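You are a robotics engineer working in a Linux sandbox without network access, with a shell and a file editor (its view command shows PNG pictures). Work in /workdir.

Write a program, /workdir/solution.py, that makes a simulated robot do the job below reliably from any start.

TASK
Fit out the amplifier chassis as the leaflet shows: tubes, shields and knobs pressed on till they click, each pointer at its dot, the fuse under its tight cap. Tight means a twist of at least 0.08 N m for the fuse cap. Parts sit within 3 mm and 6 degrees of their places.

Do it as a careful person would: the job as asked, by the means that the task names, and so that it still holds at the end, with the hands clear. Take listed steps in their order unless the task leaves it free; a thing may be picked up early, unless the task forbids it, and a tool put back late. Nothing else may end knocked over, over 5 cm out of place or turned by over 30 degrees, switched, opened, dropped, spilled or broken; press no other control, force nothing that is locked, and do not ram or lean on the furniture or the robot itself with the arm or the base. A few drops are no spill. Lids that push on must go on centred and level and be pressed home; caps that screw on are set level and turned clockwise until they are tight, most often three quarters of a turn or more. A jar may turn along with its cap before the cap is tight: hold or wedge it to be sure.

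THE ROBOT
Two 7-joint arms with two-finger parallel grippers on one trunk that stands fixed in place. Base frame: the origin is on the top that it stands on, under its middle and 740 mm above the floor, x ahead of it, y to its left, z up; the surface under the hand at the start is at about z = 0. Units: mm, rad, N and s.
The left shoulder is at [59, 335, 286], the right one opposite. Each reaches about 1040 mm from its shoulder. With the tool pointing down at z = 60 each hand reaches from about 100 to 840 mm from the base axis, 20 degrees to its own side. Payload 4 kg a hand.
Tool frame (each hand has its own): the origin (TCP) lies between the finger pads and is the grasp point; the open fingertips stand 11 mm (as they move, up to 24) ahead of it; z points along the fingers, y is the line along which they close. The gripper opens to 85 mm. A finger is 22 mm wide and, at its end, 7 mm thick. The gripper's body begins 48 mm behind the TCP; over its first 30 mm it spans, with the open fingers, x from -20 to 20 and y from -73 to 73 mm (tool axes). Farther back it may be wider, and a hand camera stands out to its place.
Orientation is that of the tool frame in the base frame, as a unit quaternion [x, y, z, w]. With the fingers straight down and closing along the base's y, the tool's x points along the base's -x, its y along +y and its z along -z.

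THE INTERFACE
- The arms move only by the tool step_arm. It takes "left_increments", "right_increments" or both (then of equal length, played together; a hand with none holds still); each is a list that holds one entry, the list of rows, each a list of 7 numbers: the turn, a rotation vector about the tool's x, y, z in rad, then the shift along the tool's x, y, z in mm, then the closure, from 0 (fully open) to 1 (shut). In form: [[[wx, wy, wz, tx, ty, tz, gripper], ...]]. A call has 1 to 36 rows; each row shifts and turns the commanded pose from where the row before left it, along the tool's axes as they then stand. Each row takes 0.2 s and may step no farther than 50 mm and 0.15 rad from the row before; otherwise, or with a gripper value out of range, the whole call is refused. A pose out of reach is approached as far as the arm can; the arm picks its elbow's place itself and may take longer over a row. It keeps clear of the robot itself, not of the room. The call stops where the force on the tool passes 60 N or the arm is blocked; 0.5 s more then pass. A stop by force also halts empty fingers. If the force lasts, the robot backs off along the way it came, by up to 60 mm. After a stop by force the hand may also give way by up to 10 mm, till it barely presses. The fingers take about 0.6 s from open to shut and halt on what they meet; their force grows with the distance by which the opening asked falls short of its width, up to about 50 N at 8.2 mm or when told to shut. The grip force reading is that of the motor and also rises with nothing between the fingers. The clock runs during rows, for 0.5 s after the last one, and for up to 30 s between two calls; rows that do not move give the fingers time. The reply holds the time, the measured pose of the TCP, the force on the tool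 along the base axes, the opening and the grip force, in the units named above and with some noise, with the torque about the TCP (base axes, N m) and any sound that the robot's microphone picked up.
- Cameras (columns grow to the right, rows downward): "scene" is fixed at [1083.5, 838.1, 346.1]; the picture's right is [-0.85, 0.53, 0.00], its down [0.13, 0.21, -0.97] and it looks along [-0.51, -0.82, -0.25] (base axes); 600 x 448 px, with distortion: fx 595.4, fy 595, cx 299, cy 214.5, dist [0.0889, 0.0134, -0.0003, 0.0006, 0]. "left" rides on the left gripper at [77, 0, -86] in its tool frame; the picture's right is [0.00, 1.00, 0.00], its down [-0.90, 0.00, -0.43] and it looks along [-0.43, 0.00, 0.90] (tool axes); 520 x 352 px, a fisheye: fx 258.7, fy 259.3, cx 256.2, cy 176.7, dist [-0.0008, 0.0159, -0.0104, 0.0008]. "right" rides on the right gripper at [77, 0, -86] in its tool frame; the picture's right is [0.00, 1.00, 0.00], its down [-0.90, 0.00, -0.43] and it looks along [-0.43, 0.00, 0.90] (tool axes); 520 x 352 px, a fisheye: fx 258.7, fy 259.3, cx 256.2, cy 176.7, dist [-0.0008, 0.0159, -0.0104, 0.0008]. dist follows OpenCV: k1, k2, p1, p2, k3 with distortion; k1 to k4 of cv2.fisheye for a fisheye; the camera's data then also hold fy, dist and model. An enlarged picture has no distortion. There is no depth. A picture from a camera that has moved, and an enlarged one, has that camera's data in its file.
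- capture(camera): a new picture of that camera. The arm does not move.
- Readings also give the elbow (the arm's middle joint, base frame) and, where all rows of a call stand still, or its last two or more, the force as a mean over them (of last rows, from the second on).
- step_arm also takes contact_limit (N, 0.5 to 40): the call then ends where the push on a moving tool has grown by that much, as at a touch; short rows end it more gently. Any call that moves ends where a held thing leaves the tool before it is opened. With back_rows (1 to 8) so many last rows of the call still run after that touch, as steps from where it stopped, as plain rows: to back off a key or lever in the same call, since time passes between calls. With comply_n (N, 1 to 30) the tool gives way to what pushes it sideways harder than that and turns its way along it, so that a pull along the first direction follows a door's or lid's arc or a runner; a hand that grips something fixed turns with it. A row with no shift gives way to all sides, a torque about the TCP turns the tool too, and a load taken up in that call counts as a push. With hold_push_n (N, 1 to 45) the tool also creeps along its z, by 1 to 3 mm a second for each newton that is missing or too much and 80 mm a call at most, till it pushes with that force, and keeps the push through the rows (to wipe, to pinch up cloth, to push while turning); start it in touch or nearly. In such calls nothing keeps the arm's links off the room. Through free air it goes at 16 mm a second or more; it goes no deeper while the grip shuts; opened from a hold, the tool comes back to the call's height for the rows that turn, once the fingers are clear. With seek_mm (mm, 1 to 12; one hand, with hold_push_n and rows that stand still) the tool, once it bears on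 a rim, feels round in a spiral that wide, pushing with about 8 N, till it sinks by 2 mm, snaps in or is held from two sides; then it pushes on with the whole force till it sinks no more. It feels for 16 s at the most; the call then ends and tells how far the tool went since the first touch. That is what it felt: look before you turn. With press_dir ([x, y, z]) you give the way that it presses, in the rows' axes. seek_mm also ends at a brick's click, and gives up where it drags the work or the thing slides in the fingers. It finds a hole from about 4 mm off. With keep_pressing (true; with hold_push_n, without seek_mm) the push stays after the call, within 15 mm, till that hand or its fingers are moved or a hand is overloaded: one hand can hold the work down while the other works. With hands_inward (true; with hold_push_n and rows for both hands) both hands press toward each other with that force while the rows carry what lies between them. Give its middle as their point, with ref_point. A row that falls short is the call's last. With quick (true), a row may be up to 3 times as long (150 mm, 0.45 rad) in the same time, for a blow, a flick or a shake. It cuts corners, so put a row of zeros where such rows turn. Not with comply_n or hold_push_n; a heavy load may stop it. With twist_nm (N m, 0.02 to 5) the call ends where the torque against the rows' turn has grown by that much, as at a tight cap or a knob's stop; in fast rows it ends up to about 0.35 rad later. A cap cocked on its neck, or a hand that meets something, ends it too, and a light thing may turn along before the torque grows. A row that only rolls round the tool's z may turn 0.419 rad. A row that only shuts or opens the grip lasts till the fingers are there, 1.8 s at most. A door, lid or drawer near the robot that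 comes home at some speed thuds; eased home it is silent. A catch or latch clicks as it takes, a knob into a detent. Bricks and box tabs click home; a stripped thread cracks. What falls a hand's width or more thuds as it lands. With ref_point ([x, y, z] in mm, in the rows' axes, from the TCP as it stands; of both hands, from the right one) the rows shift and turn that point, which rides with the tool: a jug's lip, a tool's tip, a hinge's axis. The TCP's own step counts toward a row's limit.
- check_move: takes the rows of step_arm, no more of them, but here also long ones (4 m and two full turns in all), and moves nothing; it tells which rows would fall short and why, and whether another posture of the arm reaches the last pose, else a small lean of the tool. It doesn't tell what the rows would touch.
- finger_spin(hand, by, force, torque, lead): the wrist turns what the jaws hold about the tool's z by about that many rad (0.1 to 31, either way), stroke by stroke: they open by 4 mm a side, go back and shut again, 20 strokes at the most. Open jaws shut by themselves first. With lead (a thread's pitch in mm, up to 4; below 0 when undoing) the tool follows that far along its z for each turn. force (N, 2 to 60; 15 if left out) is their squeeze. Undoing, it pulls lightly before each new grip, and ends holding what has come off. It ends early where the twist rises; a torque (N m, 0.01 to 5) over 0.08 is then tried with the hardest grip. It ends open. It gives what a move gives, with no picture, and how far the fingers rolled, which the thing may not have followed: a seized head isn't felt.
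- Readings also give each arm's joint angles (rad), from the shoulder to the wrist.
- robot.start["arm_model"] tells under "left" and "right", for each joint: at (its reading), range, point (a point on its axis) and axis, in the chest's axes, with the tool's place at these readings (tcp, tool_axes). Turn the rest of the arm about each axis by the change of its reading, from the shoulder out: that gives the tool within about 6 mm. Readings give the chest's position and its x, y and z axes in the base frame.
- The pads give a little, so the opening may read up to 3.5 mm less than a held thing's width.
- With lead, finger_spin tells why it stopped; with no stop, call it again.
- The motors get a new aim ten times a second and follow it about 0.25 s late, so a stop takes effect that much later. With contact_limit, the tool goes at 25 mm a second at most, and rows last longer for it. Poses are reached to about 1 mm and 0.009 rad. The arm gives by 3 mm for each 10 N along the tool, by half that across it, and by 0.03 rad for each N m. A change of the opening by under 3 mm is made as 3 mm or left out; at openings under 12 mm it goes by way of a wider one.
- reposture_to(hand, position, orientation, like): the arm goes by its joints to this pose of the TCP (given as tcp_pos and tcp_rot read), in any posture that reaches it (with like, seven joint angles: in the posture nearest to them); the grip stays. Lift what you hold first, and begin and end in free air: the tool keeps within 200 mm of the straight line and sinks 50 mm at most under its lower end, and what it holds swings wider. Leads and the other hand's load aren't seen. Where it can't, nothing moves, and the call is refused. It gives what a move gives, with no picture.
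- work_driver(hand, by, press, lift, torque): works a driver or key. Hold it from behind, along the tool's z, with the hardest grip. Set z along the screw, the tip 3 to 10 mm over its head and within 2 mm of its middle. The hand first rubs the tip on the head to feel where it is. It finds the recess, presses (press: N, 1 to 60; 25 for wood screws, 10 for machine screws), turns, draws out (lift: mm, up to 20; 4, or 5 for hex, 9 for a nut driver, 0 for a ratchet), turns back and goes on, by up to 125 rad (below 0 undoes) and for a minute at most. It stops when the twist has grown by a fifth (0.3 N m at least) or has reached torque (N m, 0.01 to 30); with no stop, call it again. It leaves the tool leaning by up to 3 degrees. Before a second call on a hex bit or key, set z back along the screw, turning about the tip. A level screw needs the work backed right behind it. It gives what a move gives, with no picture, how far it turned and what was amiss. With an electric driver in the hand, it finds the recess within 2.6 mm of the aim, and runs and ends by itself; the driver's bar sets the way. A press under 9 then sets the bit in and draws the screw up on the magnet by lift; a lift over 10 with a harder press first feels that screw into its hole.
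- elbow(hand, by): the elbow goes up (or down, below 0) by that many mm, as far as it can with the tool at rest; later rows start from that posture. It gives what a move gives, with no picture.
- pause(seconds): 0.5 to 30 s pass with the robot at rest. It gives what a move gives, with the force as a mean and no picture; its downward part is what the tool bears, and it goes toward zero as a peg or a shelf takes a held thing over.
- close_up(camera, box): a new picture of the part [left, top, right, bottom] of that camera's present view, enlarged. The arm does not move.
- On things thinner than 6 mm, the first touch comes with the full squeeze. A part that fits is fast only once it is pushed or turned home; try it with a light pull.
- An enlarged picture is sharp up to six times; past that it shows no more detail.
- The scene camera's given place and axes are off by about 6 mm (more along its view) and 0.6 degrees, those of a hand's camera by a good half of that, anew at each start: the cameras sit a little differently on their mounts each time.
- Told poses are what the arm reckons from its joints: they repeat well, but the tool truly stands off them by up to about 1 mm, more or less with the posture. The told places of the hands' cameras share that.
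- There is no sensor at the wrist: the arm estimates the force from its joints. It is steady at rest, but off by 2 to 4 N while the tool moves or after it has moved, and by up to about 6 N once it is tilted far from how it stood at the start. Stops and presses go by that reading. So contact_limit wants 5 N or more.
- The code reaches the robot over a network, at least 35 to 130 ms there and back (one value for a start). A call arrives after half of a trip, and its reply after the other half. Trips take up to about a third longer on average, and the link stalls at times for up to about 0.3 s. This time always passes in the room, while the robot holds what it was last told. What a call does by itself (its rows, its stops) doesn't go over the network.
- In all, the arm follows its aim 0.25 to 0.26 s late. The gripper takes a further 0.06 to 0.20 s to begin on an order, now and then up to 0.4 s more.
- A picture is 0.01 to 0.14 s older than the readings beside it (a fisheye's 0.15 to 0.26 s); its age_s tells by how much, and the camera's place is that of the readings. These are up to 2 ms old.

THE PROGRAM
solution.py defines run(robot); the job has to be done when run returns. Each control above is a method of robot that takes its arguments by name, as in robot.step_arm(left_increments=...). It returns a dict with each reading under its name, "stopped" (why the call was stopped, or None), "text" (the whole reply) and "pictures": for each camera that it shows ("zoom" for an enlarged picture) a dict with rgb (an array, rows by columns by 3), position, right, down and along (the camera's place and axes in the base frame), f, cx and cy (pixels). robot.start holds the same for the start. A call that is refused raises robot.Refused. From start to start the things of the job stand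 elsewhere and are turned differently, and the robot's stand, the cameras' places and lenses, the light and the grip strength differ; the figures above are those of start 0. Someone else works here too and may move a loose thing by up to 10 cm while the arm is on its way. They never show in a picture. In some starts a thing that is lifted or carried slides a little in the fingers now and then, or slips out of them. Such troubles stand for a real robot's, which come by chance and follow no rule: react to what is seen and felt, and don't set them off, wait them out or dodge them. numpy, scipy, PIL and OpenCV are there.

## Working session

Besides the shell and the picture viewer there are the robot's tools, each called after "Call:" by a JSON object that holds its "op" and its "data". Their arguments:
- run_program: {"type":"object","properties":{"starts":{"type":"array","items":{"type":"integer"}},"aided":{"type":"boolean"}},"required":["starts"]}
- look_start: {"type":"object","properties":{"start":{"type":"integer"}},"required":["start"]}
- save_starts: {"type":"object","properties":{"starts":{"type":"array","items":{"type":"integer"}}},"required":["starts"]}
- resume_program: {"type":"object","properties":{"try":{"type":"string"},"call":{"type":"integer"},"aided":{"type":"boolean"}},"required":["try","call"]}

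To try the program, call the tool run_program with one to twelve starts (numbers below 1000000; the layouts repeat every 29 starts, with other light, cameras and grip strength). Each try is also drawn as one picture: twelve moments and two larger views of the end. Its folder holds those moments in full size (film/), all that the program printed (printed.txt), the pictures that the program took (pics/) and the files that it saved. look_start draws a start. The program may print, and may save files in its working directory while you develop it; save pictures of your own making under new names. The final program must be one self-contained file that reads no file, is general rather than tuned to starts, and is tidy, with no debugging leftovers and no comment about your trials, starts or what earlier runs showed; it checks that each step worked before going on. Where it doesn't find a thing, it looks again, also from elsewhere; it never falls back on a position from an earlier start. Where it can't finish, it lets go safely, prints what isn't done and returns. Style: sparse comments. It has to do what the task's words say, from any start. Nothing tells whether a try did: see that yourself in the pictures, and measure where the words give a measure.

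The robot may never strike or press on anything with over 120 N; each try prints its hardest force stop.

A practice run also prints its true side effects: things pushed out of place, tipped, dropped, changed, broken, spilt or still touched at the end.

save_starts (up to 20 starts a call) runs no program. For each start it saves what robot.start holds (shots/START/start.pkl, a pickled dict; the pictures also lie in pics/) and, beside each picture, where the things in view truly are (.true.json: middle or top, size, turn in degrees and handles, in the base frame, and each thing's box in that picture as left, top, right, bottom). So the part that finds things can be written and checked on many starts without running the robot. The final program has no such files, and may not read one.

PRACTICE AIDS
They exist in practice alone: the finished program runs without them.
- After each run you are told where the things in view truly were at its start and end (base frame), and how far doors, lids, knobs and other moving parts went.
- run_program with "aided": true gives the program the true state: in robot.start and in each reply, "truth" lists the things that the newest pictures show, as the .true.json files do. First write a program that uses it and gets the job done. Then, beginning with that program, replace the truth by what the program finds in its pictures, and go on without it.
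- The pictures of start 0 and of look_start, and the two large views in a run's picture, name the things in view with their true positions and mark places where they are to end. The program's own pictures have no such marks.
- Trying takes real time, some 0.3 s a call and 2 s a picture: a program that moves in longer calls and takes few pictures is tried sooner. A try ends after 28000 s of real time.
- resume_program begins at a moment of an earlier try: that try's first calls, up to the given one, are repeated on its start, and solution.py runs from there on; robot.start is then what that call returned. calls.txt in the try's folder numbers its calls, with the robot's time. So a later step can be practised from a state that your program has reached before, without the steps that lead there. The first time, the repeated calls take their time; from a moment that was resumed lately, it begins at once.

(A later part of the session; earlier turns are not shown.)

```bash
cd /workdir && cat src/30_view* src/40_chassis*
```

```text
# ---------------------------------------------------------------- pictures

def told_pose(picture):
    R = np.c_[picture['right'], picture['down'], picture['along']]
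    return Pose(vec(*picture['position']), Rotation.from_matrix(R).as_matrix())


def nudge(error):
    """A small displacement: three shifts, then three turns in degrees."""
    return Pose(error[:3], Rotation.from_rotvec(np.radians(error[3:])).as_matrix())


def project(lens, eye, points):
    local = (points - eye.p) @ eye.R
    flat, depth = local[..., :2], local[..., 2:]
    if lens.get('model') == 'fisheye':
        angle = np.arctan2(norm(flat)[..., None], depth)
        flat = unit(flat) * angle * np.polyval([*lens['dist'][::-1], 1], np.minimum(angle, 1.3) ** 2)
    else:
        flat = flat / np.maximum(depth, 1)
    return flat * [lens['f'], lens.get('fy', lens['f'])] + [lens['cx'], lens['cy']]


def sample(image, pixels):
    pixels = np.clip(pixels, -1e4, 1e4).astype(np.float32)
    return cv2.remap(image, pixels[..., 0], pixels[..., 1], cv2.INTER_LINEAR, borderMode=cv2.BORDER_REPLICATE)


def in_sight(origin, points, solids):
    """Which points no solid's box hides from the origin."""
    seen, ways = np.ones(points.shape[:-1], bool), unit(points - origin)
    for solid in solids:
        toward_it = solid.frame.p - origin
        if toward_it @ toward_it - (ways @ toward_it).max(initial=0) ** 2 > solid.half @ solid.half:
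            continue
        eye, ray = -toward_it @ solid.frame.R, (points - origin) @ solid.frame.R + 1e-9
        a, b = (-solid.half - eye) / ray, (solid.half - eye) / ray
        enter, leave = np.minimum(a, b).max(-1), np.maximum(a, b).min(-1)
        seen &= (enter > leave) | (enter > 0.999) | (leave < 0)
    return seen


class View:
    def __init__(self, picture, arm):
        self.lens, self.arm, self.told = picture, arm, told_pose(picture)
        self.image = cv2.GaussianBlur(picture['rgb'].astype(np.float32), (0, 0), 0.6)
        self.free = np.ones(self.image.shape[:2], np.uint8)
        self.free[[0, 1, -2, -1]] = self.free[:, [0, 1, -2, -1]] = 0
        self.mask_fingers(arm.gap)

    @property
    def eye(self):
        return self.told @ nudge(self.arm.mount_error)

    @property
    def tool(self):
        return self.told @ self.arm.mount.inverse()

    @cached_property
    def colours(self):
        """The picture's opponent colours less the bench's."""
        colours = opponents(self.image)
        seen = cv2.blur(colours, (5, 5))[self.free > 0][::5]
        bench = self.arm.bench_colour
        for width in (0.05, 0.04, 0.03):
            near = (np.abs(seen - bench) < [1.5, width, 3 * width]).all(1)
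            if near.mean() > 0.04:
                bench = np.median(seen[near], 0)
        return colours - bench.astype(np.float32)

    @cached_property
    def likeness(self):
        """For each named colour, how like it each pixel is, from 0 to 1."""
        light, red, blue = cv2.split(cv2.GaussianBlur(self.colours, (0, 0), 1.1))
        tint = red + 0.25 * blue
        glare = tint + 0.1 * blue + 0.25 * np.maximum(light - 0.15, 0)
        grey = band(tint, 0.02, 0.065, 0.16, 0.21) * band(blue, -0.27, -0.18, 0.2, 0.3)
        return dict(bench=band(glare, -0.06, -0.025, 0.025, 0.06) * band(blue, -0.2, -0.12, 0.16, 0.24),
                    paper=band(glare, 0.025, 0.06, 0.2, 0.28) * band(blue, -0.28, -0.18, 0.18, 0.28),
                    wood=band(red, 0.1, 0.16, 0.34, 0.42) * band(blue, -0.7, -0.55, -0.28, -0.18),
                    metal=grey, black=grey * np.clip(0.5 - 1.3 * light, 0.3, 1),
                    cream=band(red, 0.04, 0.08, 0.17, 0.22) * band(blue, -0.3, -0.24, -0.11, -0.06) * np.clip(1 + 2 * light, 0, 1),
                    brown=band(red, 0.25, 0.38, 0.62, 0.8) * np.clip(0.3 - 3 * light, 0, 1),
                    red=band(red, 0.3, 0.5, 2, 3) * band(blue, -0.65, -0.52, 0, 0.1),
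                    blue=band(red, -2, -1, -0.3, -0.15) * band(blue, 0.3, 0.5, 2, 3))

    def project(self, points):
        return project(self.lens, self.eye, points)

    def pick(self, image, points):
        return sample(image, self.project(points).reshape(len(points), -1, 2)).reshape(points.shape[:-1] + image.shape[2:])

    def mask_fingers(self, gap):
        h, tip, slack = gap / 2, fingertip(gap), 1 if self.arm.mount_error.any() else 6
        blocks = [(11, h, h + 8, tip, tip - 38), (8, h, h + 14, tip - 5, tip - 38), (20, h - 2, h + 36, tip - 36, -75),
                  (20, 0, h, -47, -75)]
        for (x, near, far, front, back), side in itertools.product(blocks, (-1, 1)):
            corners = grid(np.linspace(-x - slack, x + slack, 3), side * np.linspace(near - slack, far + slack, 3),
                           np.linspace(back, front + slack, 3))
            outline = cv2.convexHull(self.project(self.tool.apply(corners)).round().astype(np.int32))
            cv2.fillConvexPoly(self.free, outline, 0)

    def shows(self, points, solids=()):
        """Which points are in the picture with nothing in front of them."""
        pixels = self.project(points).round().astype(int)
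        rows, columns = self.free.shape
        seen = self.free[pixels[..., 1].clip(0, rows - 1), pixels[..., 0].clip(0, columns - 1)] > 0
        return seen & in_sight(self.eye.p, points, solids)

    def find_edges(self, points, outward, tangents, tints, reach):
        """Looks across model edges for the strongest step; a tint is the colour step outward, or zero for any.

        Returns the strengths, the pixels found and the picture's directions across the edges.
        """
        pixels = self.project(points)
        along = unit(self.project(points + 0.1 * tangents) - pixels)
        across = along[:, ::-1] * [1, -1]
        across *= np.sign(((self.project(points + 0.1 * outward) - pixels) * across).sum(1) + 1e-12)[:, None]
        span = np.maximum(reach * self.lens['f'] / norm(points - self.eye.p), 2)
        count = 2 * int(min(span.max(), 30)) + 5
        offsets = span[:, None] * np.linspace(-1, 1, count)
        line = pixels[:, None] + offsets[..., None] * across[:, None]
        profile = sum(sample(self.image, line + shift * along[:, None]) for shift in (-1, 0, 1)) / 3
        pitch = offsets[:, 1] - offsets[:, 0]
        step = np.gradient(profile, axis=1) / (pitch[:, None, None] * (profile.mean((1, 2), keepdims=True) + 25))
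        strength = np.where(tints.any(1)[:, None], np.einsum('nkc,nc->nk', step, unit(tints)), norm(step))
        best, rows = strength[:, 1:-1].argmax(1) + 1, np.arange(len(points))
        before, peak, after = (strength[rows, best + k] for k in (-1, 0, 1))
        fine = np.clip(0.5 * (after - before) / np.maximum(2 * peak - before - after, 1e-6), -1, 1)
        found = pixels + (offsets[rows, best] + fine * pitch)[:, None] * across
        return np.where(peak >= np.maximum(before, after), peak, 0), found, across


class Sheet:
    """A level raster over the bench: rows run along x, columns along y."""

    def __init__(self, xs, ys, pitch):
        self.pitch, self.origin = pitch, vec(xs[0], ys[0])
        self.xy = np.stack(np.meshgrid(np.arange(*xs, pitch), np.arange(*ys, pitch), indexing='ij'), -1)

    def points(self, z):
        return np.dstack([self.xy, np.full(self.xy.shape[:2], z)])

    def cell(self, points):
        index = ((points[..., :2] - self.origin) / self.pitch).round().astype(int)
        return tuple(np.moveaxis(index.clip(0, np.subtract(self.xy.shape[:2], 1)), -1, 0))


def band(values, a, b, c, d):
    """Rises from 0 at a to 1 at b, and falls from c to d."""
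    return np.clip(np.minimum((values - a) / (b - a), (d - values) / (d - c)), 0, 1)


def opponents(rgb):
    """Log brightness, red against green, blue against yellow."""
    r, g, b = np.moveaxis(np.log(np.asarray(rgb, np.float32) + 12), -1, 0)
    return np.stack([(r + g + b) / 3, r - g, b - (r + g) / 2], -1)


def match_edges(view, frame, edges, reach, solids):
    """Those of a thing's level edge points that were found, their pixels and the directions across them."""
    local, outward, tints = edges
    points, outward = frame.apply(local), outward @ frame.R.T
    strength, pixels, across = view.find_edges(points, outward, np.cross(UP, outward), tints, reach)
    seen = view.shows(points + UP, solids)
    good = seen & (strength > 0.035)
    return local[good], pixels[good], across[good], seen.sum()


def fit_edges(view, frame, edges, solids=(), reaches=(4, 2.5, 1.2, 0.8)):
    """The thing's frame as this view shows it, and the share of its visible edges that agree."""
    for reach in reaches:
        local, pixels, across, seen = match_edges(view, frame, edges, reach, solids)
        if len(local) < 30:
            return frame, 0.
        scale = norm(frame.apply(local) - view.eye.p) / view.lens['f']

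        def moved(v):
            return frame @ placed(v[0], v[1], v[3], v[2])

        def misses(v):
            miss = ((view.project(moved(v).apply(local)) - pixels) * across).sum(1) * scale
            return np.r_[miss, 0.15 * moved(v).p[2], 0.02 * v]

        fit = least_squares(misses, np.zeros(4), loss='cauchy', f_scale=reach / 4)
        frame = moved(fit.x)
    return frame, (np.abs(fit.fun[:-5]) < 0.5).sum() / seen


def edge_model(circles, lines):
    """Points, outward directions and colour steps of level circles and straight edges."""
    edges = []
    for places, radius, z, tint in circles:
        ways = toward(np.arange(0, 360, 15 if radius > 5 else 22.5))
        edges += [(vec(*place, z) + radius * way, way, tint) for place in places for way in ways]
    for middle, way, half, tint in lines:
        edges += [(middle + s * np.cross(UP, way), way, tint) for s in np.linspace(-half, half, int(half / 4))]
    return [np.array(column, float) for column in zip(*edges)]


def best_match(image, draw, radius, sheet, yaws, method=cv2.TM_CCOEFF_NORMED):
    """Score and pose of the best match of a pattern; draw(x, y) gives its channels and where it counts."""
    steps = np.arange(-int(radius / sheet.pitch), int(radius / sheet.pitch) + 1) * sheet.pitch
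    x, y = np.meshgrid(steps, steps, indexing='ij')
    border = len(steps) // 2
    image = cv2.copyMakeBorder(image.astype(np.float32), *[border] * 4, cv2.BORDER_REPLICATE)
    best = (-1, None)
    for yaw in yaws:
        c, s, _ = toward(yaw)
        pattern, mask = draw(c * x + s * y, c * y - s * x)
        score = cv2.matchTemplate(image, pattern.astype(np.float32), method, mask=mask.astype(np.uint8))
        score[~(np.abs(score) <= 1)] = -1
        cell = np.unravel_index(score.argmax(), score.shape)
        if score[cell] > best[0]:
            best = (score[cell], placed(*sheet.xy[cell], yaw))
    return best


# ---------------------------------------------------------------- the chassis
# Its frame: origin on the bench under the middle of the row of small sockets, x toward the knobs.

DECK = 54.
OCTALS = [(-58, -60), (-58, 0), (-58, 60)]
NOVALS = [(0, -30), (0, 30), (0, 90)]
SHAFTS = [(56, -90), (56, -30), (56, 30), (56, 90)]
DOTS = [(32.5, y) for _, y in SHAFTS]
HOLDER = (10, -125)
BRIGHTER, DARKER, REDDER = (1, 1, 1), (-1, -1, -1), (1, -0.5, -0.5)

CHASSIS_EDGES = edge_model(
    [(DOTS, 3.5, DECK, DARKER), (SHAFTS[:1], 17.5, DECK, np.negative(REDDER)), (SHAFTS[1:3], 17.5, DECK, (0, 1, 1)),
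     (SHAFTS[3:], 17.5, DECK, DARKER), (OCTALS, 10, 65.6, BRIGHTER), (NOVALS, 6.65, 63.4, (1, 0.4, 0.1))],
    [(vec(57 + 30.93 * side, 0, DECK), (side, 0, 0), 168, BRIGHTER) for side in (-1, 1)]
    + [(vec(57, 173.8 * side, DECK), (0, side, 0), 26, BRIGHTER) for side in (-1, 1)])


def chassis_solids(frame):
    solids = [Box(frame, (-96, 95), (-180, 180), (0, DECK))]
    for side in (-1, 1):
        solids += [Box(frame, (-70, -42), (95 * side, 168 * side), (0, 115)),
                   Box(frame, (-86, -24), (104 * side, 155 * side), (0, 111))]
    for places, radius, top in ((OCTALS, 18, 66), (NOVALS, 11.5, 63.5), (SHAFTS, 3.2, 70.5), ([HOLDER], 11, 75)):
        solids += [Rod(frame @ placed(*place), radius, (DECK - 1, top)) for place in places]
    return solids


def draw_chassis(x, y):
    rgb = np.full(x.shape + (3,), (120, 120, 90))
    rgb[(np.abs(x) < 95) & (np.abs(y) < 180)] = (165, 140, 105)
    rgb[(np.abs(x - 57) < 31) & (np.abs(y) < 174)] = (85, 90, 80)
    rgb[(np.abs(x + 56) < 28) & (np.abs(np.abs(y) - 132) < 34)] = (60, 48, 38)
    dark = (50, 38, 28)
    for places, radius, colour in ((OCTALS, 18, (220, 195, 150)), (OCTALS, 10, dark), (NOVALS, 11.5, (150, 85, 42)),
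                                   (NOVALS, 6.5, dark), (SHAFTS[:1], 17.5, (190, 60, 40)), (SHAFTS[1:3], 17.5, (75, 60, 48)),
                                   (SHAFTS[3:], 17.5, (220, 180, 115)), ([HOLDER], 11, dark)):
        for a, b in places:
            rgb[np.hypot(x - a, y - b) < radius] = colour
    return cv2.GaussianBlur(opponents(rgb) * [1, 2, 2], (0, 0), 0.8), (np.abs(x) < 102) & (np.abs(y) < 186)


def spot_chassis(view):
    sheet = Sheet((400, 900), (view.eye.p[1] - 520, view.eye.p[1] + 520), 5)
    score, rough = best_match(opponents(view.pick(view.image, sheet.points(DECK + 4))) * [1, 2, 2], draw_chassis, 215, sheet,
                              range(0, 360, 8))
    sheet = Sheet(rough.p[0] + vec(-230, 230), rough.p[1] + vec(-230, 230), 2.5)
    return best_match(opponents(view.pick(view.image, sheet.points(DECK + 4))) * [1, 2, 2], draw_chassis, 215, sheet,
                      rough.yaw + np.arange(-6, 6.1, 1.5))


def calibrate(arm, views, frame, solids):
    """Finds how the hand's camera sits on its mount from views of the chassis; returns the chassis frame."""
    matches = []
    for view in views:
        seen, share = fit_edges(view, frame, CHASSIS_EDGES, solids, (9, 6, 4, 2.5, 1.2))
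        if share > 0.45:
            matches.append((view, *match_edges(view, seen, CHASSIS_EDGES, 1, solids)[:3]))
    if len(matches) < 3:
        raise Trouble('too few clear views of the chassis')

    def misses(v):
        chassis, shifts = frame @ placed(*v[6:9]), v[9:].reshape(-1, 3)
        terms = [0.3 * v[:3] / 4, 0.3 * v[3:6] / 0.4, 0.3 * shifts.ravel() / 0.4]
        for (view, local, pixels, across), shift in zip(matches, shifts):
            eye = view.told @ nudge(v[:6]) + shift
            miss = ((project(view.lens, eye, chassis.apply(local)) - pixels) * across).sum(1)
            terms.append(0.3 * np.arcsinh(miss / 0.3) / 3)
        return np.concatenate(terms)

    fit = least_squares(misses, np.r_[arm.mount_error, np.zeros(3 + 3 * len(matches))])
    arm.mount_error = fit.x[:6]
    return frame @ placed(*fit.x[6:9])
```

```bash
cd /workdir && cat src/45_parts*
```

```text
# ---------------------------------------------------------------- the loose parts
# A part's frame: origin under its foot, z along its axis, x along the pointer.


@dataclass(frozen=True, eq=False)
class Kind:
    name: str
    hull: tuple
    skin: tuple
    waist: tuple
    droop: float = 0.

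    @property
    def length(self):
        return self.hull[-1][1]

    @property
    def radius(self):
        return max(r for _, _, r in self.hull)

    def middle_height(self, tilt):
        return self.radius if tilt == 90 else self.length / 2

    @cache
    def probes(self, pitch):
        """Points over the opaque skin, the same just clear of the hull, normals scaled by area, and colours."""
        probes = []
        for (z0, r0, _), (z1, r1, colour) in zip(self.skin, self.skin[1:]):
            rings = int(np.hypot(z1 - z0, r1 - r0) / pitch + 1) if colour else 0
            for a in (np.arange(rings) + 0.5) / max(rings, 1):
                r, z = r0 + a * (r1 - r0), z0 + a * (z1 - z0)
                count = max(int(2 * np.pi * r / pitch + 1), 6)
                hull = max(radius for low, high, radius in self.hull if low <= z <= high)
                for way in toward((np.arange(count) + a * rings / 2) * 360 / count):
                    normal = ((z1 - z0) * way - (r1 - r0) * UP) * 2 * np.pi * r / (rings * count)
                    beside = z * UP + (r if z0 == z1 else hull) * way + 3.5 * unit(normal)
                    probes.append((z * UP + r * way, beside, normal, colour))
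        return [np.array(column) for column in zip(*probes)]


def octal(name, length, base):
    return Kind(name, ((0, 10, 10), (10, 32, 16.5), (32, length - 9, 15), (length - 9, length, 11)),
                ((0, 0, None), (0, 9, 'metal'), (10, 9, 'metal'), (10, 16.5, base), (32, 16.5, base), (32, 9, base), (41, 9, None),
                 (length - 17, 9, 'black'), (length - 10, 13, None), (length - 1, 8, 'metal'), (length - 1, 0, 'metal')),
                (35, length - 9, 30), 2.)


def knob(colour):
    return Kind(f'{colour} knob', ((0, 4, 14), (4, 19, 12)),
                ((0, 0, None), (0, 14, colour), (3, 14, colour), (4, 12, colour), (19, 11, colour), (19, 0, colour)),
                (6, 19, 23), 6.)


RECTIFIER, POWER = octal('rectifier tube', 76, 'brown'), octal('power tube', 88, 'black')
PREAMP = Kind('preamp tube', ((0, 7, 6.5), (7, 48, 11), (48, 55, 8)),
              ((0, 0, None), (0, 6, 'metal'), (6, 6, 'metal'), (13, 6.5, None), (39, 6.5, 'black'), (41.5, 9.5, None),
               (51, 6.5, 'metal'), (51, 0, 'metal')), (8, 48, 22))
SHIELD = Kind('tube shield', ((0, 63, 15),),
              ((0, 12, None), (0, 15, 'blue'), (9, 15, 'blue'), (9, 13.5, 'blue'), (60, 13.5, 'blue'), (63, 11, 'blue'), (63, 6, 'blue')),
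              (0, 62, 30))
FUSE = Kind('fuse', ((0, 32, 3.2),), ((0, 3, None), (32, 3, 'metal'), (32, 0, 'metal')), (0, 32, 6))
CAP = Kind('fuse cap', ((0, 24, 13),), ((0, 0, None), (0, 13, 'black'), (24, 13, 'black'), (24, 0, 'black')), (0, 24, 26))
KNOBS = RED, BLACK, CREAM = knob('red'), knob('black'), knob('cream')


def agreement(views, kind, poses, pitch, solids=None):
    """How much more its colours show inside the part's outline than outside, at each pose; and its area.

    With solids, the poses lie close together and what is hidden at the first is left out.
    """
    points, beside, normals, colours = kind.probes(pitch)
    sums, whole = np.zeros((2, 2, len(poses.p))), 0
    for view in views:
        eyes = poses.inverse().apply(view.eye.p[None])
        facing = (unit(eyes - points) * unit(normals)).sum(-1)
        whole = np.maximum(whole, np.maximum(facing, 0) @ norm(normals))
        for total, spots, weights in zip(sums, (points, beside), (facing, 1 - 3 * np.abs(facing))):
            used = weights.max(0) > 0
            if solids is not None:
                used &= view.shows(poses[0].apply(spots), solids)
            if used.any():
                weights = np.maximum(weights[:, used], 0) * norm(normals[used])
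                pixels = view.project(poses.apply(spots[used]))
                like = np.zeros(weights.shape)
                for colour in set(colours[used]):
                    like[:, colours[used] == colour] = sample(view.likeness[colour], pixels[:, colours[used] == colour])
                weights *= sample(view.free, pixels)
                total += [(weights * like).sum(1), weights.sum(1)]
    inside, outside = sums[:, 0] / (sums[:, 1] + 10)
    return (inside - outside) * np.minimum(sums[0, 1] / (0.7 * whole), 1), whole


def resting(kind, spots, tilt, floor=0.):
    """Poses of a part with its middle over the spots (x, y, yaw): upright, lying or upside down at tilt 0, 90, 180."""
    R = turn('z', spots[:, 2]) @ turn('y', tilt + kind.droop * (tilt == 90))
    middles = np.c_[spots[:, :2], np.full(len(spots), floor + kind.middle_height(tilt))]
    return Pose(middles - kind.length / 2 * R[..., 2], R)


@dataclass(eq=False)
class Part:
    kind: Kind
    pose: Pose
    score: float = 0.
    area: float = 0.
    certainty: float = 0.

    @property
    def tilt(self):
        return 90 - 90 * round(self.pose.z[2])

    @property
    def lying(self):
        return self.tilt == 90

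    @property
    def middle(self):
        return self.pose.at(0, 0, self.kind.length / 2)

    @property
    def spot(self):
        return vec(*self.middle[:2], heading(self.pose.z))

    @property
    def floor(self):
        return self.middle[2] - self.kind.middle_height(self.tilt)

    @property
    def evidence(self):
        on_pins = self.kind.hull[0][2] < self.kind.radius and not self.lying and not 5 < self.floor < 15
        fallen = self.kind.length < 30 and self.tilt > 0
        return (self.score - (0.42 if on_pins or fallen else 0.3)) * self.area

    @property
    def solids(self):
        return [Rod(self.pose, r, (z0, z1)) for z0, z1, r in self.kind.hull]

    @property
    def balls(self):
        count = int(self.kind.length / self.kind.radius) + 1
        heights = np.linspace(0.7 * self.kind.radius, self.kind.length - 0.7 * self.kind.radius, count)
        return self.pose.apply(heights[:, None] * UP), np.full(count, float(self.kind.radius))

    def overlaps(self, other):
        axis = self.pose.apply(np.linspace(5, self.kind.length - 5, 9)[:, None] * UP)
        return min(solid.distance(axis).min() for solid in other.solids) < 0.4 * self.kind.radius


def fit_part(views, kind, spot, tilt, solids, steps=(4, 2), floor=0.):
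    """The part's best pose near the spot (x, y, yaw)."""
    for step in steps:
        moves = step * grid((0, -1, 1), (0, -1, 1), (0, -1.5, 1.5) if tilt == 90 else [0])
        for _ in range(4):
            poses = resting(kind, spot + moves, tilt, floor)
            scores, areas = agreement(views, kind, poses, 1 + 1.2 * step, solids)
            best = scores.argmax()
            spot = spot + moves[best]
            if best == 0 or scores[best] < 0.12:
                break
        if scores[best] < 0.15:
            break
    return Part(kind, poses[best], scores[best], areas[best])


def spot_parts(views, kind, tilt, seeds, floor):
    """Spots (x, y, yaw) among the seeds at which a view seems to show such a part."""
    yaws = np.arange(0, 360 if tilt == 90 else 1, 15)
    spots = np.c_[np.repeat(seeds, len(yaws), 0), np.tile(yaws, len(seeds))]
    scores = np.concatenate([agreement(views, kind, resting(kind, some, tilt, floor), 10)[0]
                             for some in np.array_split(spots, len(spots) // 1000 + 1)])
    found = []
    while scores.max() > 0.17 and len(found) < 9:
        found.append(spots[scores.argmax()])
        scores[(norm(spots[:, :2] - found[-1][:2]) < 20) & (np.abs(wrap(spots[:, 2] - found[-1][2], 180)) < 40)] = 0
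    return found


def pointer(views, part):
    """The contrast and the heading of the stripe on a part's top."""
    angles, contrast, count = np.arange(0, 360, 4), 0, 0
    points = part.middle + part.kind.length / 2 * UP + toward(angles)[:, None] * np.arange(3., 9.)[:, None]
    for view in views:
        if view.shows(points).all():
            light = view.pick(view.colours[..., 0], points).mean(1)
            contrast, count = contrast + light - np.median(light), count + 1
    contrast = ndimage.gaussian_filter1d((-1 if part.kind is CREAM else 1) * (contrast + 0. * angles), 2, mode='wrap')
    return contrast.max() / max(count, 1), angles[contrast.argmax()]


def pointer_turn(views, knob):
    """By how much the stripe on a knob runs off the way that its pose says; 0 if no view shows it clearly."""
    rs, xs, turns = np.arange(3, 7.6, 0.25), np.arange(-3.5, 3.51, 0.1), []
    points = knob.pose.apply(grid(rs, xs, [knob.kind.length])).reshape(len(rs), len(xs), 3)
    for view in views:
        light = view.pick(view.colours[..., 0], points) * (-1 if knob.kind is CREAM else 1)
        light -= np.percentile(light, 30, 1)[:, None]
        weights = np.maximum(light - 0.4 * light.max(1)[:, None], 1e-9)
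        middles = weights @ xs / weights.sum(1)
        line = np.polyfit(rs, middles, 1)
        if light.max(1).min() > 0.15 and np.std(middles - np.polyval(line, rs)) < 0.1:
            turns.append(np.degrees(np.arctan(line[0])))
    return np.mean(turns) if turns else 0.


def strip(view, part, zs, xs):
    """Points over a part's outline: along its axis, and across it as the view sees it."""
    across = unit(np.cross(part.pose.z, view.eye.p - part.middle))
    return part.pose.apply(zs[:, None] * UP)[:, None] + xs[:, None] * across


def shield_rightness(view, part):
    """How much wider a lying shield looks at its foot than at its top."""
    zs = vec(3, 5, 7, 56, 58, 60)
    points = strip(view, part, zs, np.arange(-17.5, 17.6, 0.5))
    return view.shows(points).all() * view.pick(view.likeness['blue'], points).sum(1) @ np.sign(30 - zs) / 240


def preamp_rightness(view, part):
    """How well a lying preamp tube shows its outline this way round, with striped pins at its foot."""
    zs, xs = np.arange(-12, 66.1, 0.5), np.arange(-12, 12.1, 0.5)
    points, slant = strip(view, part, zs, xs), abs(unit(view.eye.p - part.middle) @ part.pose.z)
    rings = [(z, 5.8, 0.7) for z in range(8)] + [(z, 6, 1) for z in range(15, 38)] + [(13, 9.5, 1), (39, 9.5, 1)] \
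        + [(z, 9.7 - 0.32 * (z - 42), 1) for z in range(42, 51)]
    outline = np.max([cover * (np.hypot((zs[16:-16, None] - z) / (0.6 + slant * r), xs / r) < 1) for z, r, cover in rings], 0)
    match = cv2.matchTemplate(view.pick(view.likeness['metal'], points), outline.astype(np.float32), cv2.TM_CCOEFF_NORMED)
    pins = view.pick(view.colours[..., 0], points[match.argmax() + 10:][:9]).mean(0)
    stripes = np.median(np.abs(pins - ndimage.gaussian_filter1d(pins, 1.5))[np.abs(xs) <= 6])
    return view.shows(points).all() * (match.max() + 0.04 * np.log(stripes + 0.004))


def refine(views, part, solids):
    """Sets a part's pose as finely as close views allow."""
    rightness = part.lying and {SHIELD: shield_rightness, PREAMP: preamp_rightness}.get(part.kind)
    fits = [fit_part(views, part.kind, part.spot + [0, 0, flip], part.tilt, solids, (2, 1, 0.5), part.floor)
            for flip in (0, 180)[:1 + bool(rightness)]]
    if rightness:
        part.certainty += sum(rightness(view, fits[0]) - rightness(view, fits[1]) for view in views)
    part.pose, part.certainty = fits[-int(part.certainty < 0)].pose, abs(part.certainty)
    if part.kind in KNOBS and not part.tilt:
        part.pose = placed(*part.pose.p[:2], pointer(views, part)[1], part.pose.p[2])
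        part.pose = part.pose @ placed(0, 0, pointer_turn(views, part))


def octal_kind(views, pose, solids):
    """Tells the two large tubes apart by the colour of the base."""
    ways = toward(np.arange(0, 360, 10.))
    points = pose.apply(np.concatenate([16.2 * ways + z * UP for z in (20, 26, 32)]))
    normals, brown, total = np.tile(ways @ pose.R.T, (3, 1)), 0, 0
    for view in views:
        weights = np.maximum((unit(view.eye.p - points) * normals).sum(1) - 0.05, 0) * view.shows(points, solids)
        brown, total = brown + weights @ view.pick(view.likeness['brown'], points), total + weights.sum()
    return RECTIFIER if brown > 0.3 * total else POWER
```

```bash
cd /workdir && cat src/50_bench*
```

```text
# ---------------------------------------------------------------- the bench and what stands on it

RACK_TOP = 20.
RACK_LARGE = [(-45, y) for y in (-58, 0, 58)]
RACK_SMALL = [(20, y) for y in (-58, 0, 58)]
RACK_FUSE = [(62, 29)]
CLUTTER_HEIGHT = 85.
RACK_EDGES = edge_model(
    [(RACK_LARGE, 10.5, RACK_TOP, BRIGHTER), (RACK_SMALL, 7.2, RACK_TOP, BRIGHTER)],
    [(vec(80 * side, 0, RACK_TOP), (side, 0, 0), 80, (-1, -0.6, -0.2)) for side in (-1, 1)]
    + [(vec(0, 85 * side, RACK_TOP), (0, side, 0), 75, (-1, -0.6, -0.2)) for side in (-1, 1)])


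def bench_colour(view, chassis):
    """The commonest colour round the chassis, in opponent colours."""
    points = chassis.apply(grid(np.arange(-130, 131, 6), np.arange(-450, 451, 6), [0]))
    colours = opponents(view.pick(view.image, points[view.shows(points, chassis_solids(chassis)[:5])]))
    alike = (np.abs(colours[::7, None] - colours) < [0.6, 0.025, 0.06]).all(-1)
    return np.median(colours[alike[alike.sum(1).argmax()]], 0)


def leaflet_solids(frame):
    """A leaflet's stand: the foot plate, the board that leans back along x, and its two struts."""
    board = frame @ Pose(vec(-94, 0, 0), turn('y', 30.))
    solids = [Box(frame, (-97, 97), (-210, 210), (0, 3)), Box(board, (-3, 3), (-210, 210), (0, 307))]
    strut = frame @ Pose(vec(92, 0, 0), turn('y', -15.))
    return solids + [Box(strut, (-70, 0), (y - 3, y + 3), (0, 225)) for y in (-140, 140)]


def rack_solid(frame):
    return Box(frame, (-80, 80), (-85, 85), (0, RACK_TOP))


def leaflet_outline(margin):
    """Points along the rims of board and plate, that far outside them."""
    slope = vec(0.5, 0, 0.866)
    points = [vec(-94, y, 0) + (307 + margin) * slope for y in np.linspace(-200, 200, 16)]
    points += [vec(x + np.sign(x) * margin, y, 0) for x in (-97, 97) for y in np.linspace(-200, 200, 12)]
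    for y in (-210 - margin, 210 + margin):
        points += [vec(-94, y, 0) + s * slope for s in np.linspace(20, 297, 10)]
        points += [vec(x, y, 0) for x in np.linspace(-80, 87, 6)]
    return np.array(points)


def fit_leaflet(views, frame):
    """Shifts a leaflet till there is paper just inside its outline and none outside; returns the contrast too."""
    for step, margin in ((20, 16), (12, 12), (8, 8), (4, 6), (2, 4), (1, 4), (0, 9)):
        frames = [frame @ placed(*move * [step, step, step / 4]) for move in grid(*[(0, -1, 1)] * 3)]
        inner, outer = (np.array([f.apply(outline) for f in frames]) for outline in map(leaflet_outline, (-margin, margin)))
        score, count = 0, 30
        for view in views:
            seen = view.shows(inner[0]) & view.shows(outer[0])
            inside, outside = (view.pick(view.likeness['paper'], points) for points in (inner, outer))
            score, count = score + ((2 * inside - 1 - outside) * seen).sum(1), count + seen.sum()
        frame = frames[score.argmax()]
    return score.max() / count, frame


def draw_footprint(x, y):
    beyond = np.maximum(np.abs(x) - 97, np.abs(y) - 210)
    return np.where(beyond < 0, 1, -1) / (beyond < 24).sum(), beyond < 24


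def draw_rack(x, y):
    beyond = np.maximum(np.abs(x) - 80, np.abs(y) - 85)
    return np.where(beyond < 0, 1, -2) / (beyond < 16).sum(), beyond < 16


def spot_rack(view, solids):
    """The rack's frame as this view shows it, and the share of its edges that agree."""
    sheet = Sheet((300, 960), view.eye.p[1] + vec(-330, 330), 3)
    points = sheet.points(RACK_TOP)
    wood = 0.9 * view.pick(view.likeness['wood'], points) * view.shows(points, solids)
    rough = best_match(wood, draw_rack, 140, sheet, range(0, 90, 4), cv2.TM_CCORR)[1]
    return max((fit_edges(view, rough @ placed(0, 0, yaw), RACK_EDGES, solids, (7, 4, 2.5, 1.2, 0.8))
                for yaw in range(0, 360, 90)), key=lambda fit: fit[1])


def convex(mask):
    hull = cv2.convexHull(np.argwhere(mask)[:, ::-1].astype(np.int32))
    return cv2.fillConvexPoly(np.zeros(mask.shape, np.uint8), hull, 1) > 0


class Clutter(Box):
    """Whatever else stands on the bench, as columns over its footprint."""

    def __init__(self, sheet, mask):
        super().__init__(placed(0, 0), (-2000, 2000), (-2000, 2000), (0, CLUTTER_HEIGHT))
        self.sheet = sheet
        self.away = ndimage.distance_transform_edt(~mask) * sheet.pitch if mask.any() else np.full(mask.shape, 99.)

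    def outside(self, local):
        return np.array([self.away[self.sheet.cell(local.T)] - 0.5, local[2] - self.half[2]])


class Bench:
    """What is known of the bench and of the things on it."""

    def __init__(self, chassis):
        self.chassis, self.rack, self.leaflets, self.clutter = chassis, None, [], []
        self.loose, self.fitted, self.fallen = [], [], set()
        self.sheet = Sheet((200, 1000), chassis.p[1] + vec(-760, 640), 4)
        self.top = self.stand = self.bare = self.foreign = None

    @property
    def fixtures(self):
        solids = chassis_solids(self.chassis)
        for frame in self.leaflets:
            plate, *boards = leaflet_solids(frame)
            solids += [plate] + [board.grown(4) for board in boards]
        return solids + ([rack_solid(self.rack)] if self.rack else [])

    @property
    def screens(self):
        """What hides parts from view."""
        return [solid for solid in self.fixtures if solid.half.max() > 20 and solid.half[2] > 2] \
            + [Box(frame, (-60, 80), (-150, 150), (0, 12)) for frame in self.leaflets]

    def solids(self, without=None):
        parts = [part for part in self.loose + self.fitted if part is not without]
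        return self.fixtures + self.clutter + [solid for part in parts for solid in part.solids]

    def covered(self, solids, margin):
        points = self.sheet.points(2)
        return np.any([solid.distance(points) < margin for solid in solids], 0)

    def shares(self, views, name, solids=()):
        """How like the colour each view shows each cell of the bench, and whether it shows the cell."""
        points = self.sheet.points(0)
        seen = np.array([view.shows(points, solids) & (unit(view.eye.p - points)[..., 2] > 0.55) for view in views])
        return seen * [view.pick(view.likeness[name], points) for view in views], seen

    def find_leaflets(self, views):
        bare = ndimage.binary_opening(self.shares(views, 'bench')[0].max(0) > 0.5)
        self.top = convex(ndimage.binary_opening(bare, iterations=5))
        paper, seen = self.shares(views, 'paper')
        evidence = np.where(bare, -1, paper.sum(0) / np.maximum(seen.sum(0), 1))
        evidence[self.covered(chassis_solids(self.chassis)[:1], 5) | ~self.top] = -0.5
        self.leaflets = []
        for _ in range(3):
            rough = best_match(evidence, draw_footprint, 270, self.sheet, range(0, 180, 6), cv2.TM_CCORR)[1]
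            score, frame = max((fit_leaflet(views, rough @ placed(x, 0, yaw)) for yaw in (0, 180) for x in (-40, 0, 40)),
                               key=lambda fit: fit[0])
            if score > 0.27:
                self.leaflets.append(frame)
            evidence[self.covered(leaflet_solids(frame if score > 0.27 else rough)[:1], 10)] = -1
        if self.foreign is None:
            self.foreign = self.sheet.xy[..., 0] < min([frame.p[0] for frame in self.leaflets], default=350)

    def find_rack(self, views):
        self.rack = None
        frame, share = max((spot_rack(view, self.screens) for view in views), key=lambda fit: fit[1])
        if share < 0.42:
            raise Trouble('the rack is not to be seen')
        self.rack = placed(*frame.p[:2], frame.yaw)
        wood, seen = self.shares(views, 'wood', self.screens)
        wood = (wood.sum(0) > 0.3 * seen.sum(0)) & ndimage.binary_erosion(self.top, iterations=5) & ~self.covered(self.fixtures, 8)
        patches, count = ndimage.label(ndimage.binary_closing(ndimage.binary_opening(wood), iterations=4))
        self.stand = np.zeros(wood.shape, bool)
        for patch in range(1, count + 1):
            if (patches == patch).sum() > 200:
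                self.stand |= convex(patches == patch)

    def refit_rack(self, views):
        fits = [fit_edges(view, self.rack, RACK_EDGES, self.screens[:3]) for view in views]
        frames = [frame for frame, share in fits if share > 0.4]
        if frames:
            rack = placed(*np.mean([frame.p[:2] for frame in frames], 0), frames[0].yaw)
            for part in filter(self.in_rack, self.loose):
                part.pose = rack @ self.rack.inverse() @ part.pose
            self.rack = rack

    def with_chassis(self, frame):
        """The fitted parts as they would stand with the chassis at this frame."""
        return [replace(part, pose=frame @ self.chassis.inverse() @ part.pose) for part in self.fitted]

    def move_chassis(self, frame):
        self.fitted, self.chassis = self.with_chassis(frame), frame

    def of_kind(self, kind):
        return [part for part in self.loose if part.kind is kind]

    def over_rack(self, point):
        return bool(rack_solid(self.rack).distance(vec(*point[:2], RACK_TOP / 2)) < 0)

    def in_rack(self, part):
        return self.over_rack(part.middle) and part.floor < RACK_TOP - 3 and not part.lying

    def find_clutter(self, views):
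        bench, seen = self.shares(views, 'bench', self.screens)
        self.bare, self.clutter = bench.sum(0) > 0.25 * seen.sum(0), []
        other = self.top & (seen.sum(0) > 1) & ~self.bare & ~self.covered(self.solids(), 6)
        self.clutter = [Clutter(self.sheet, ndimage.binary_opening(other, iterations=3) | self.stand)]
        self.foreign &= ~ndimage.binary_erosion(ndimage.binary_closing(self.bare), iterations=3)

    def free_places(self, part, tilt):
        """Poses on the bare bench, away from its rim, at which the part would touch nothing."""
        inside = ndimage.binary_erosion(self.top, iterations=10) & (self.sheet.xy[..., 0] > 380) & ~self.foreign
        inside &= ndimage.binary_erosion(ndimage.binary_closing(self.bare, iterations=6), iterations=4)
        spots, yaws = self.sheet.xy[::6, ::6][inside[::6, ::6]], np.arange(0, 360, 20)
        places = resting(part.kind, np.c_[np.repeat(spots, len(yaws), 0), np.tile(yaws, len(spots))], tilt)
        axes = places.apply(np.linspace(0, part.kind.length, 4)[:, None] * UP)
        room = np.min([solid.distance(axes).min(1) for solid in self.solids(part)], 0) - part.kind.radius
        return places[(room > 12) & inside[self.sheet.cell(axes)].all(1)]

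    def levels(self):
        """Where parts may be: the height of each level, its cells, and the kinds to look for there."""
        under_boards = [Box(frame, (-94, 45), (-210, 210), (0, 12)) for frame in self.leaflets]
        top = ndimage.binary_erosion(self.top, iterations=2) & ~ndimage.binary_dilation(self.stand) \
            & ~self.covered(self.screens + under_boards, 4)
        yield 0., top, (RECTIFIER, POWER, PREAMP, SHIELD, CAP, *KNOBS)
        if self.fallen:
            yield RACK_TOP, self.covered([rack_solid(self.rack)], 0), self.fallen
            yield DECK, self.covered(chassis_solids(self.chassis)[:1], 0), self.fallen

    def candidates(self, views, sheet, floor, cells, kinds):
        """Whatever parts the views might show on a level, within the sheet."""
        points, screens = sheet.points(floor + 11), self.screens + [solid for part in self.fitted for solid in part.solids]
        seen = np.array([view.shows(points, screens) for view in views])
        fused = {name: np.where(seen, [view.pick(view.likeness[name], points) for view in views], 1).min(0) * seen.any(0)
                 for name in ('metal', 'black', 'brown', 'blue', 'red', 'cream')}
        pale = self.covered([leaflet_solids(frame)[0] for frame in self.leaflets] + screens[:1], 4)[self.sheet.cell(points)]
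        fused['metal'] = np.where(pale, 2 * fused['black'] - 1, fused['metal']).clip(0) + fused['brown']
        found = []
        for kind in kinds:
            likely = cv2.GaussianBlur(fused[kind.skin[-1][2]], (0, 0), 1) > 0.3
            seeds = sheet.xy[likely & cells[self.sheet.cell(points)]]
            tilts = (0, 90) if kind.length > 30 else (0, 90, 180) if kind in self.fallen else (0,)
            for tilt in tilts * bool(len(seeds)):
                for spot in spot_parts(views, kind, tilt, seeds, floor):
                    showing = [view for view in views if view.shows(vec(*spot[:2], floor + 15)[None], screens)[0]]
                    found += [fit_part(showing, kind, spot + [0, 0, flip], tilt, screens, floor=floor)
                              for flip in (0, 180)[:(1 + (tilt == 90)) * bool(showing)]]
        solids = chassis_solids(self.chassis) + [rack_solid(self.rack)] + screens[len(self.screens):]
        return [part for part in found if part.score > 0.33 and cells[self.sheet.cell(part.middle)]
                and min(solid.distance(part.balls[0]).min() for solid in solids) > 0.35 * part.kind.radius]

    def racked(self, views):
        """The parts that the views might show in the holes of the rack."""
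        found = []
        for kind, holes, floor in ((None, RACK_LARGE, 10), (PREAMP, RACK_SMALL, 13), (FUSE, RACK_FUSE, 6)):
            for hole in holes:
                pose = self.rack @ placed(*hole, 0, floor)
                part = Part(kind or octal_kind(views, pose, self.screens), pose)
                (score,), (area,) = agreement(views, part.kind, pose[None], 2.5, self.screens)
                found.append(replace(part, score=score + 0.1, area=area))
        return found

    def take_stock(self, views, sheet, within=lambda part: True):
        """Puts the parts that best explain the views in place of those believed to be there."""
        kept, found = [part for part in self.loose if not within(part)], []
        for part in [part for level in self.levels() for part in self.candidates(views, sheet, *level)] + self.racked(views):
            if part.kind.length < 30 and not part.lying:
                contrast, angle = pointer(views, part)
                if (contrast > 0.15) != (part.kind in KNOBS and not part.tilt):
                    continue
                part.pose = Pose(part.pose.p, turn('z', angle) @ turn('y', part.tilt))
            if part.score > (0.33 if not self.foreign[self.sheet.cell(part.middle)] else 0.5 if part.kind in (SHIELD, *KNOBS) else 1):
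                found.append(part)
        chosen = []
        for part in sorted(found, key=lambda part: -part.evidence):
            if not any(part.overlaps(other) or other.overlaps(part) for other in chosen):
                chosen.append(part)
        chosen = [part for part in chosen if within(part)]
        self.loose = chosen + [part for part in kept if not any(part.overlaps(other) for other in chosen)]
```

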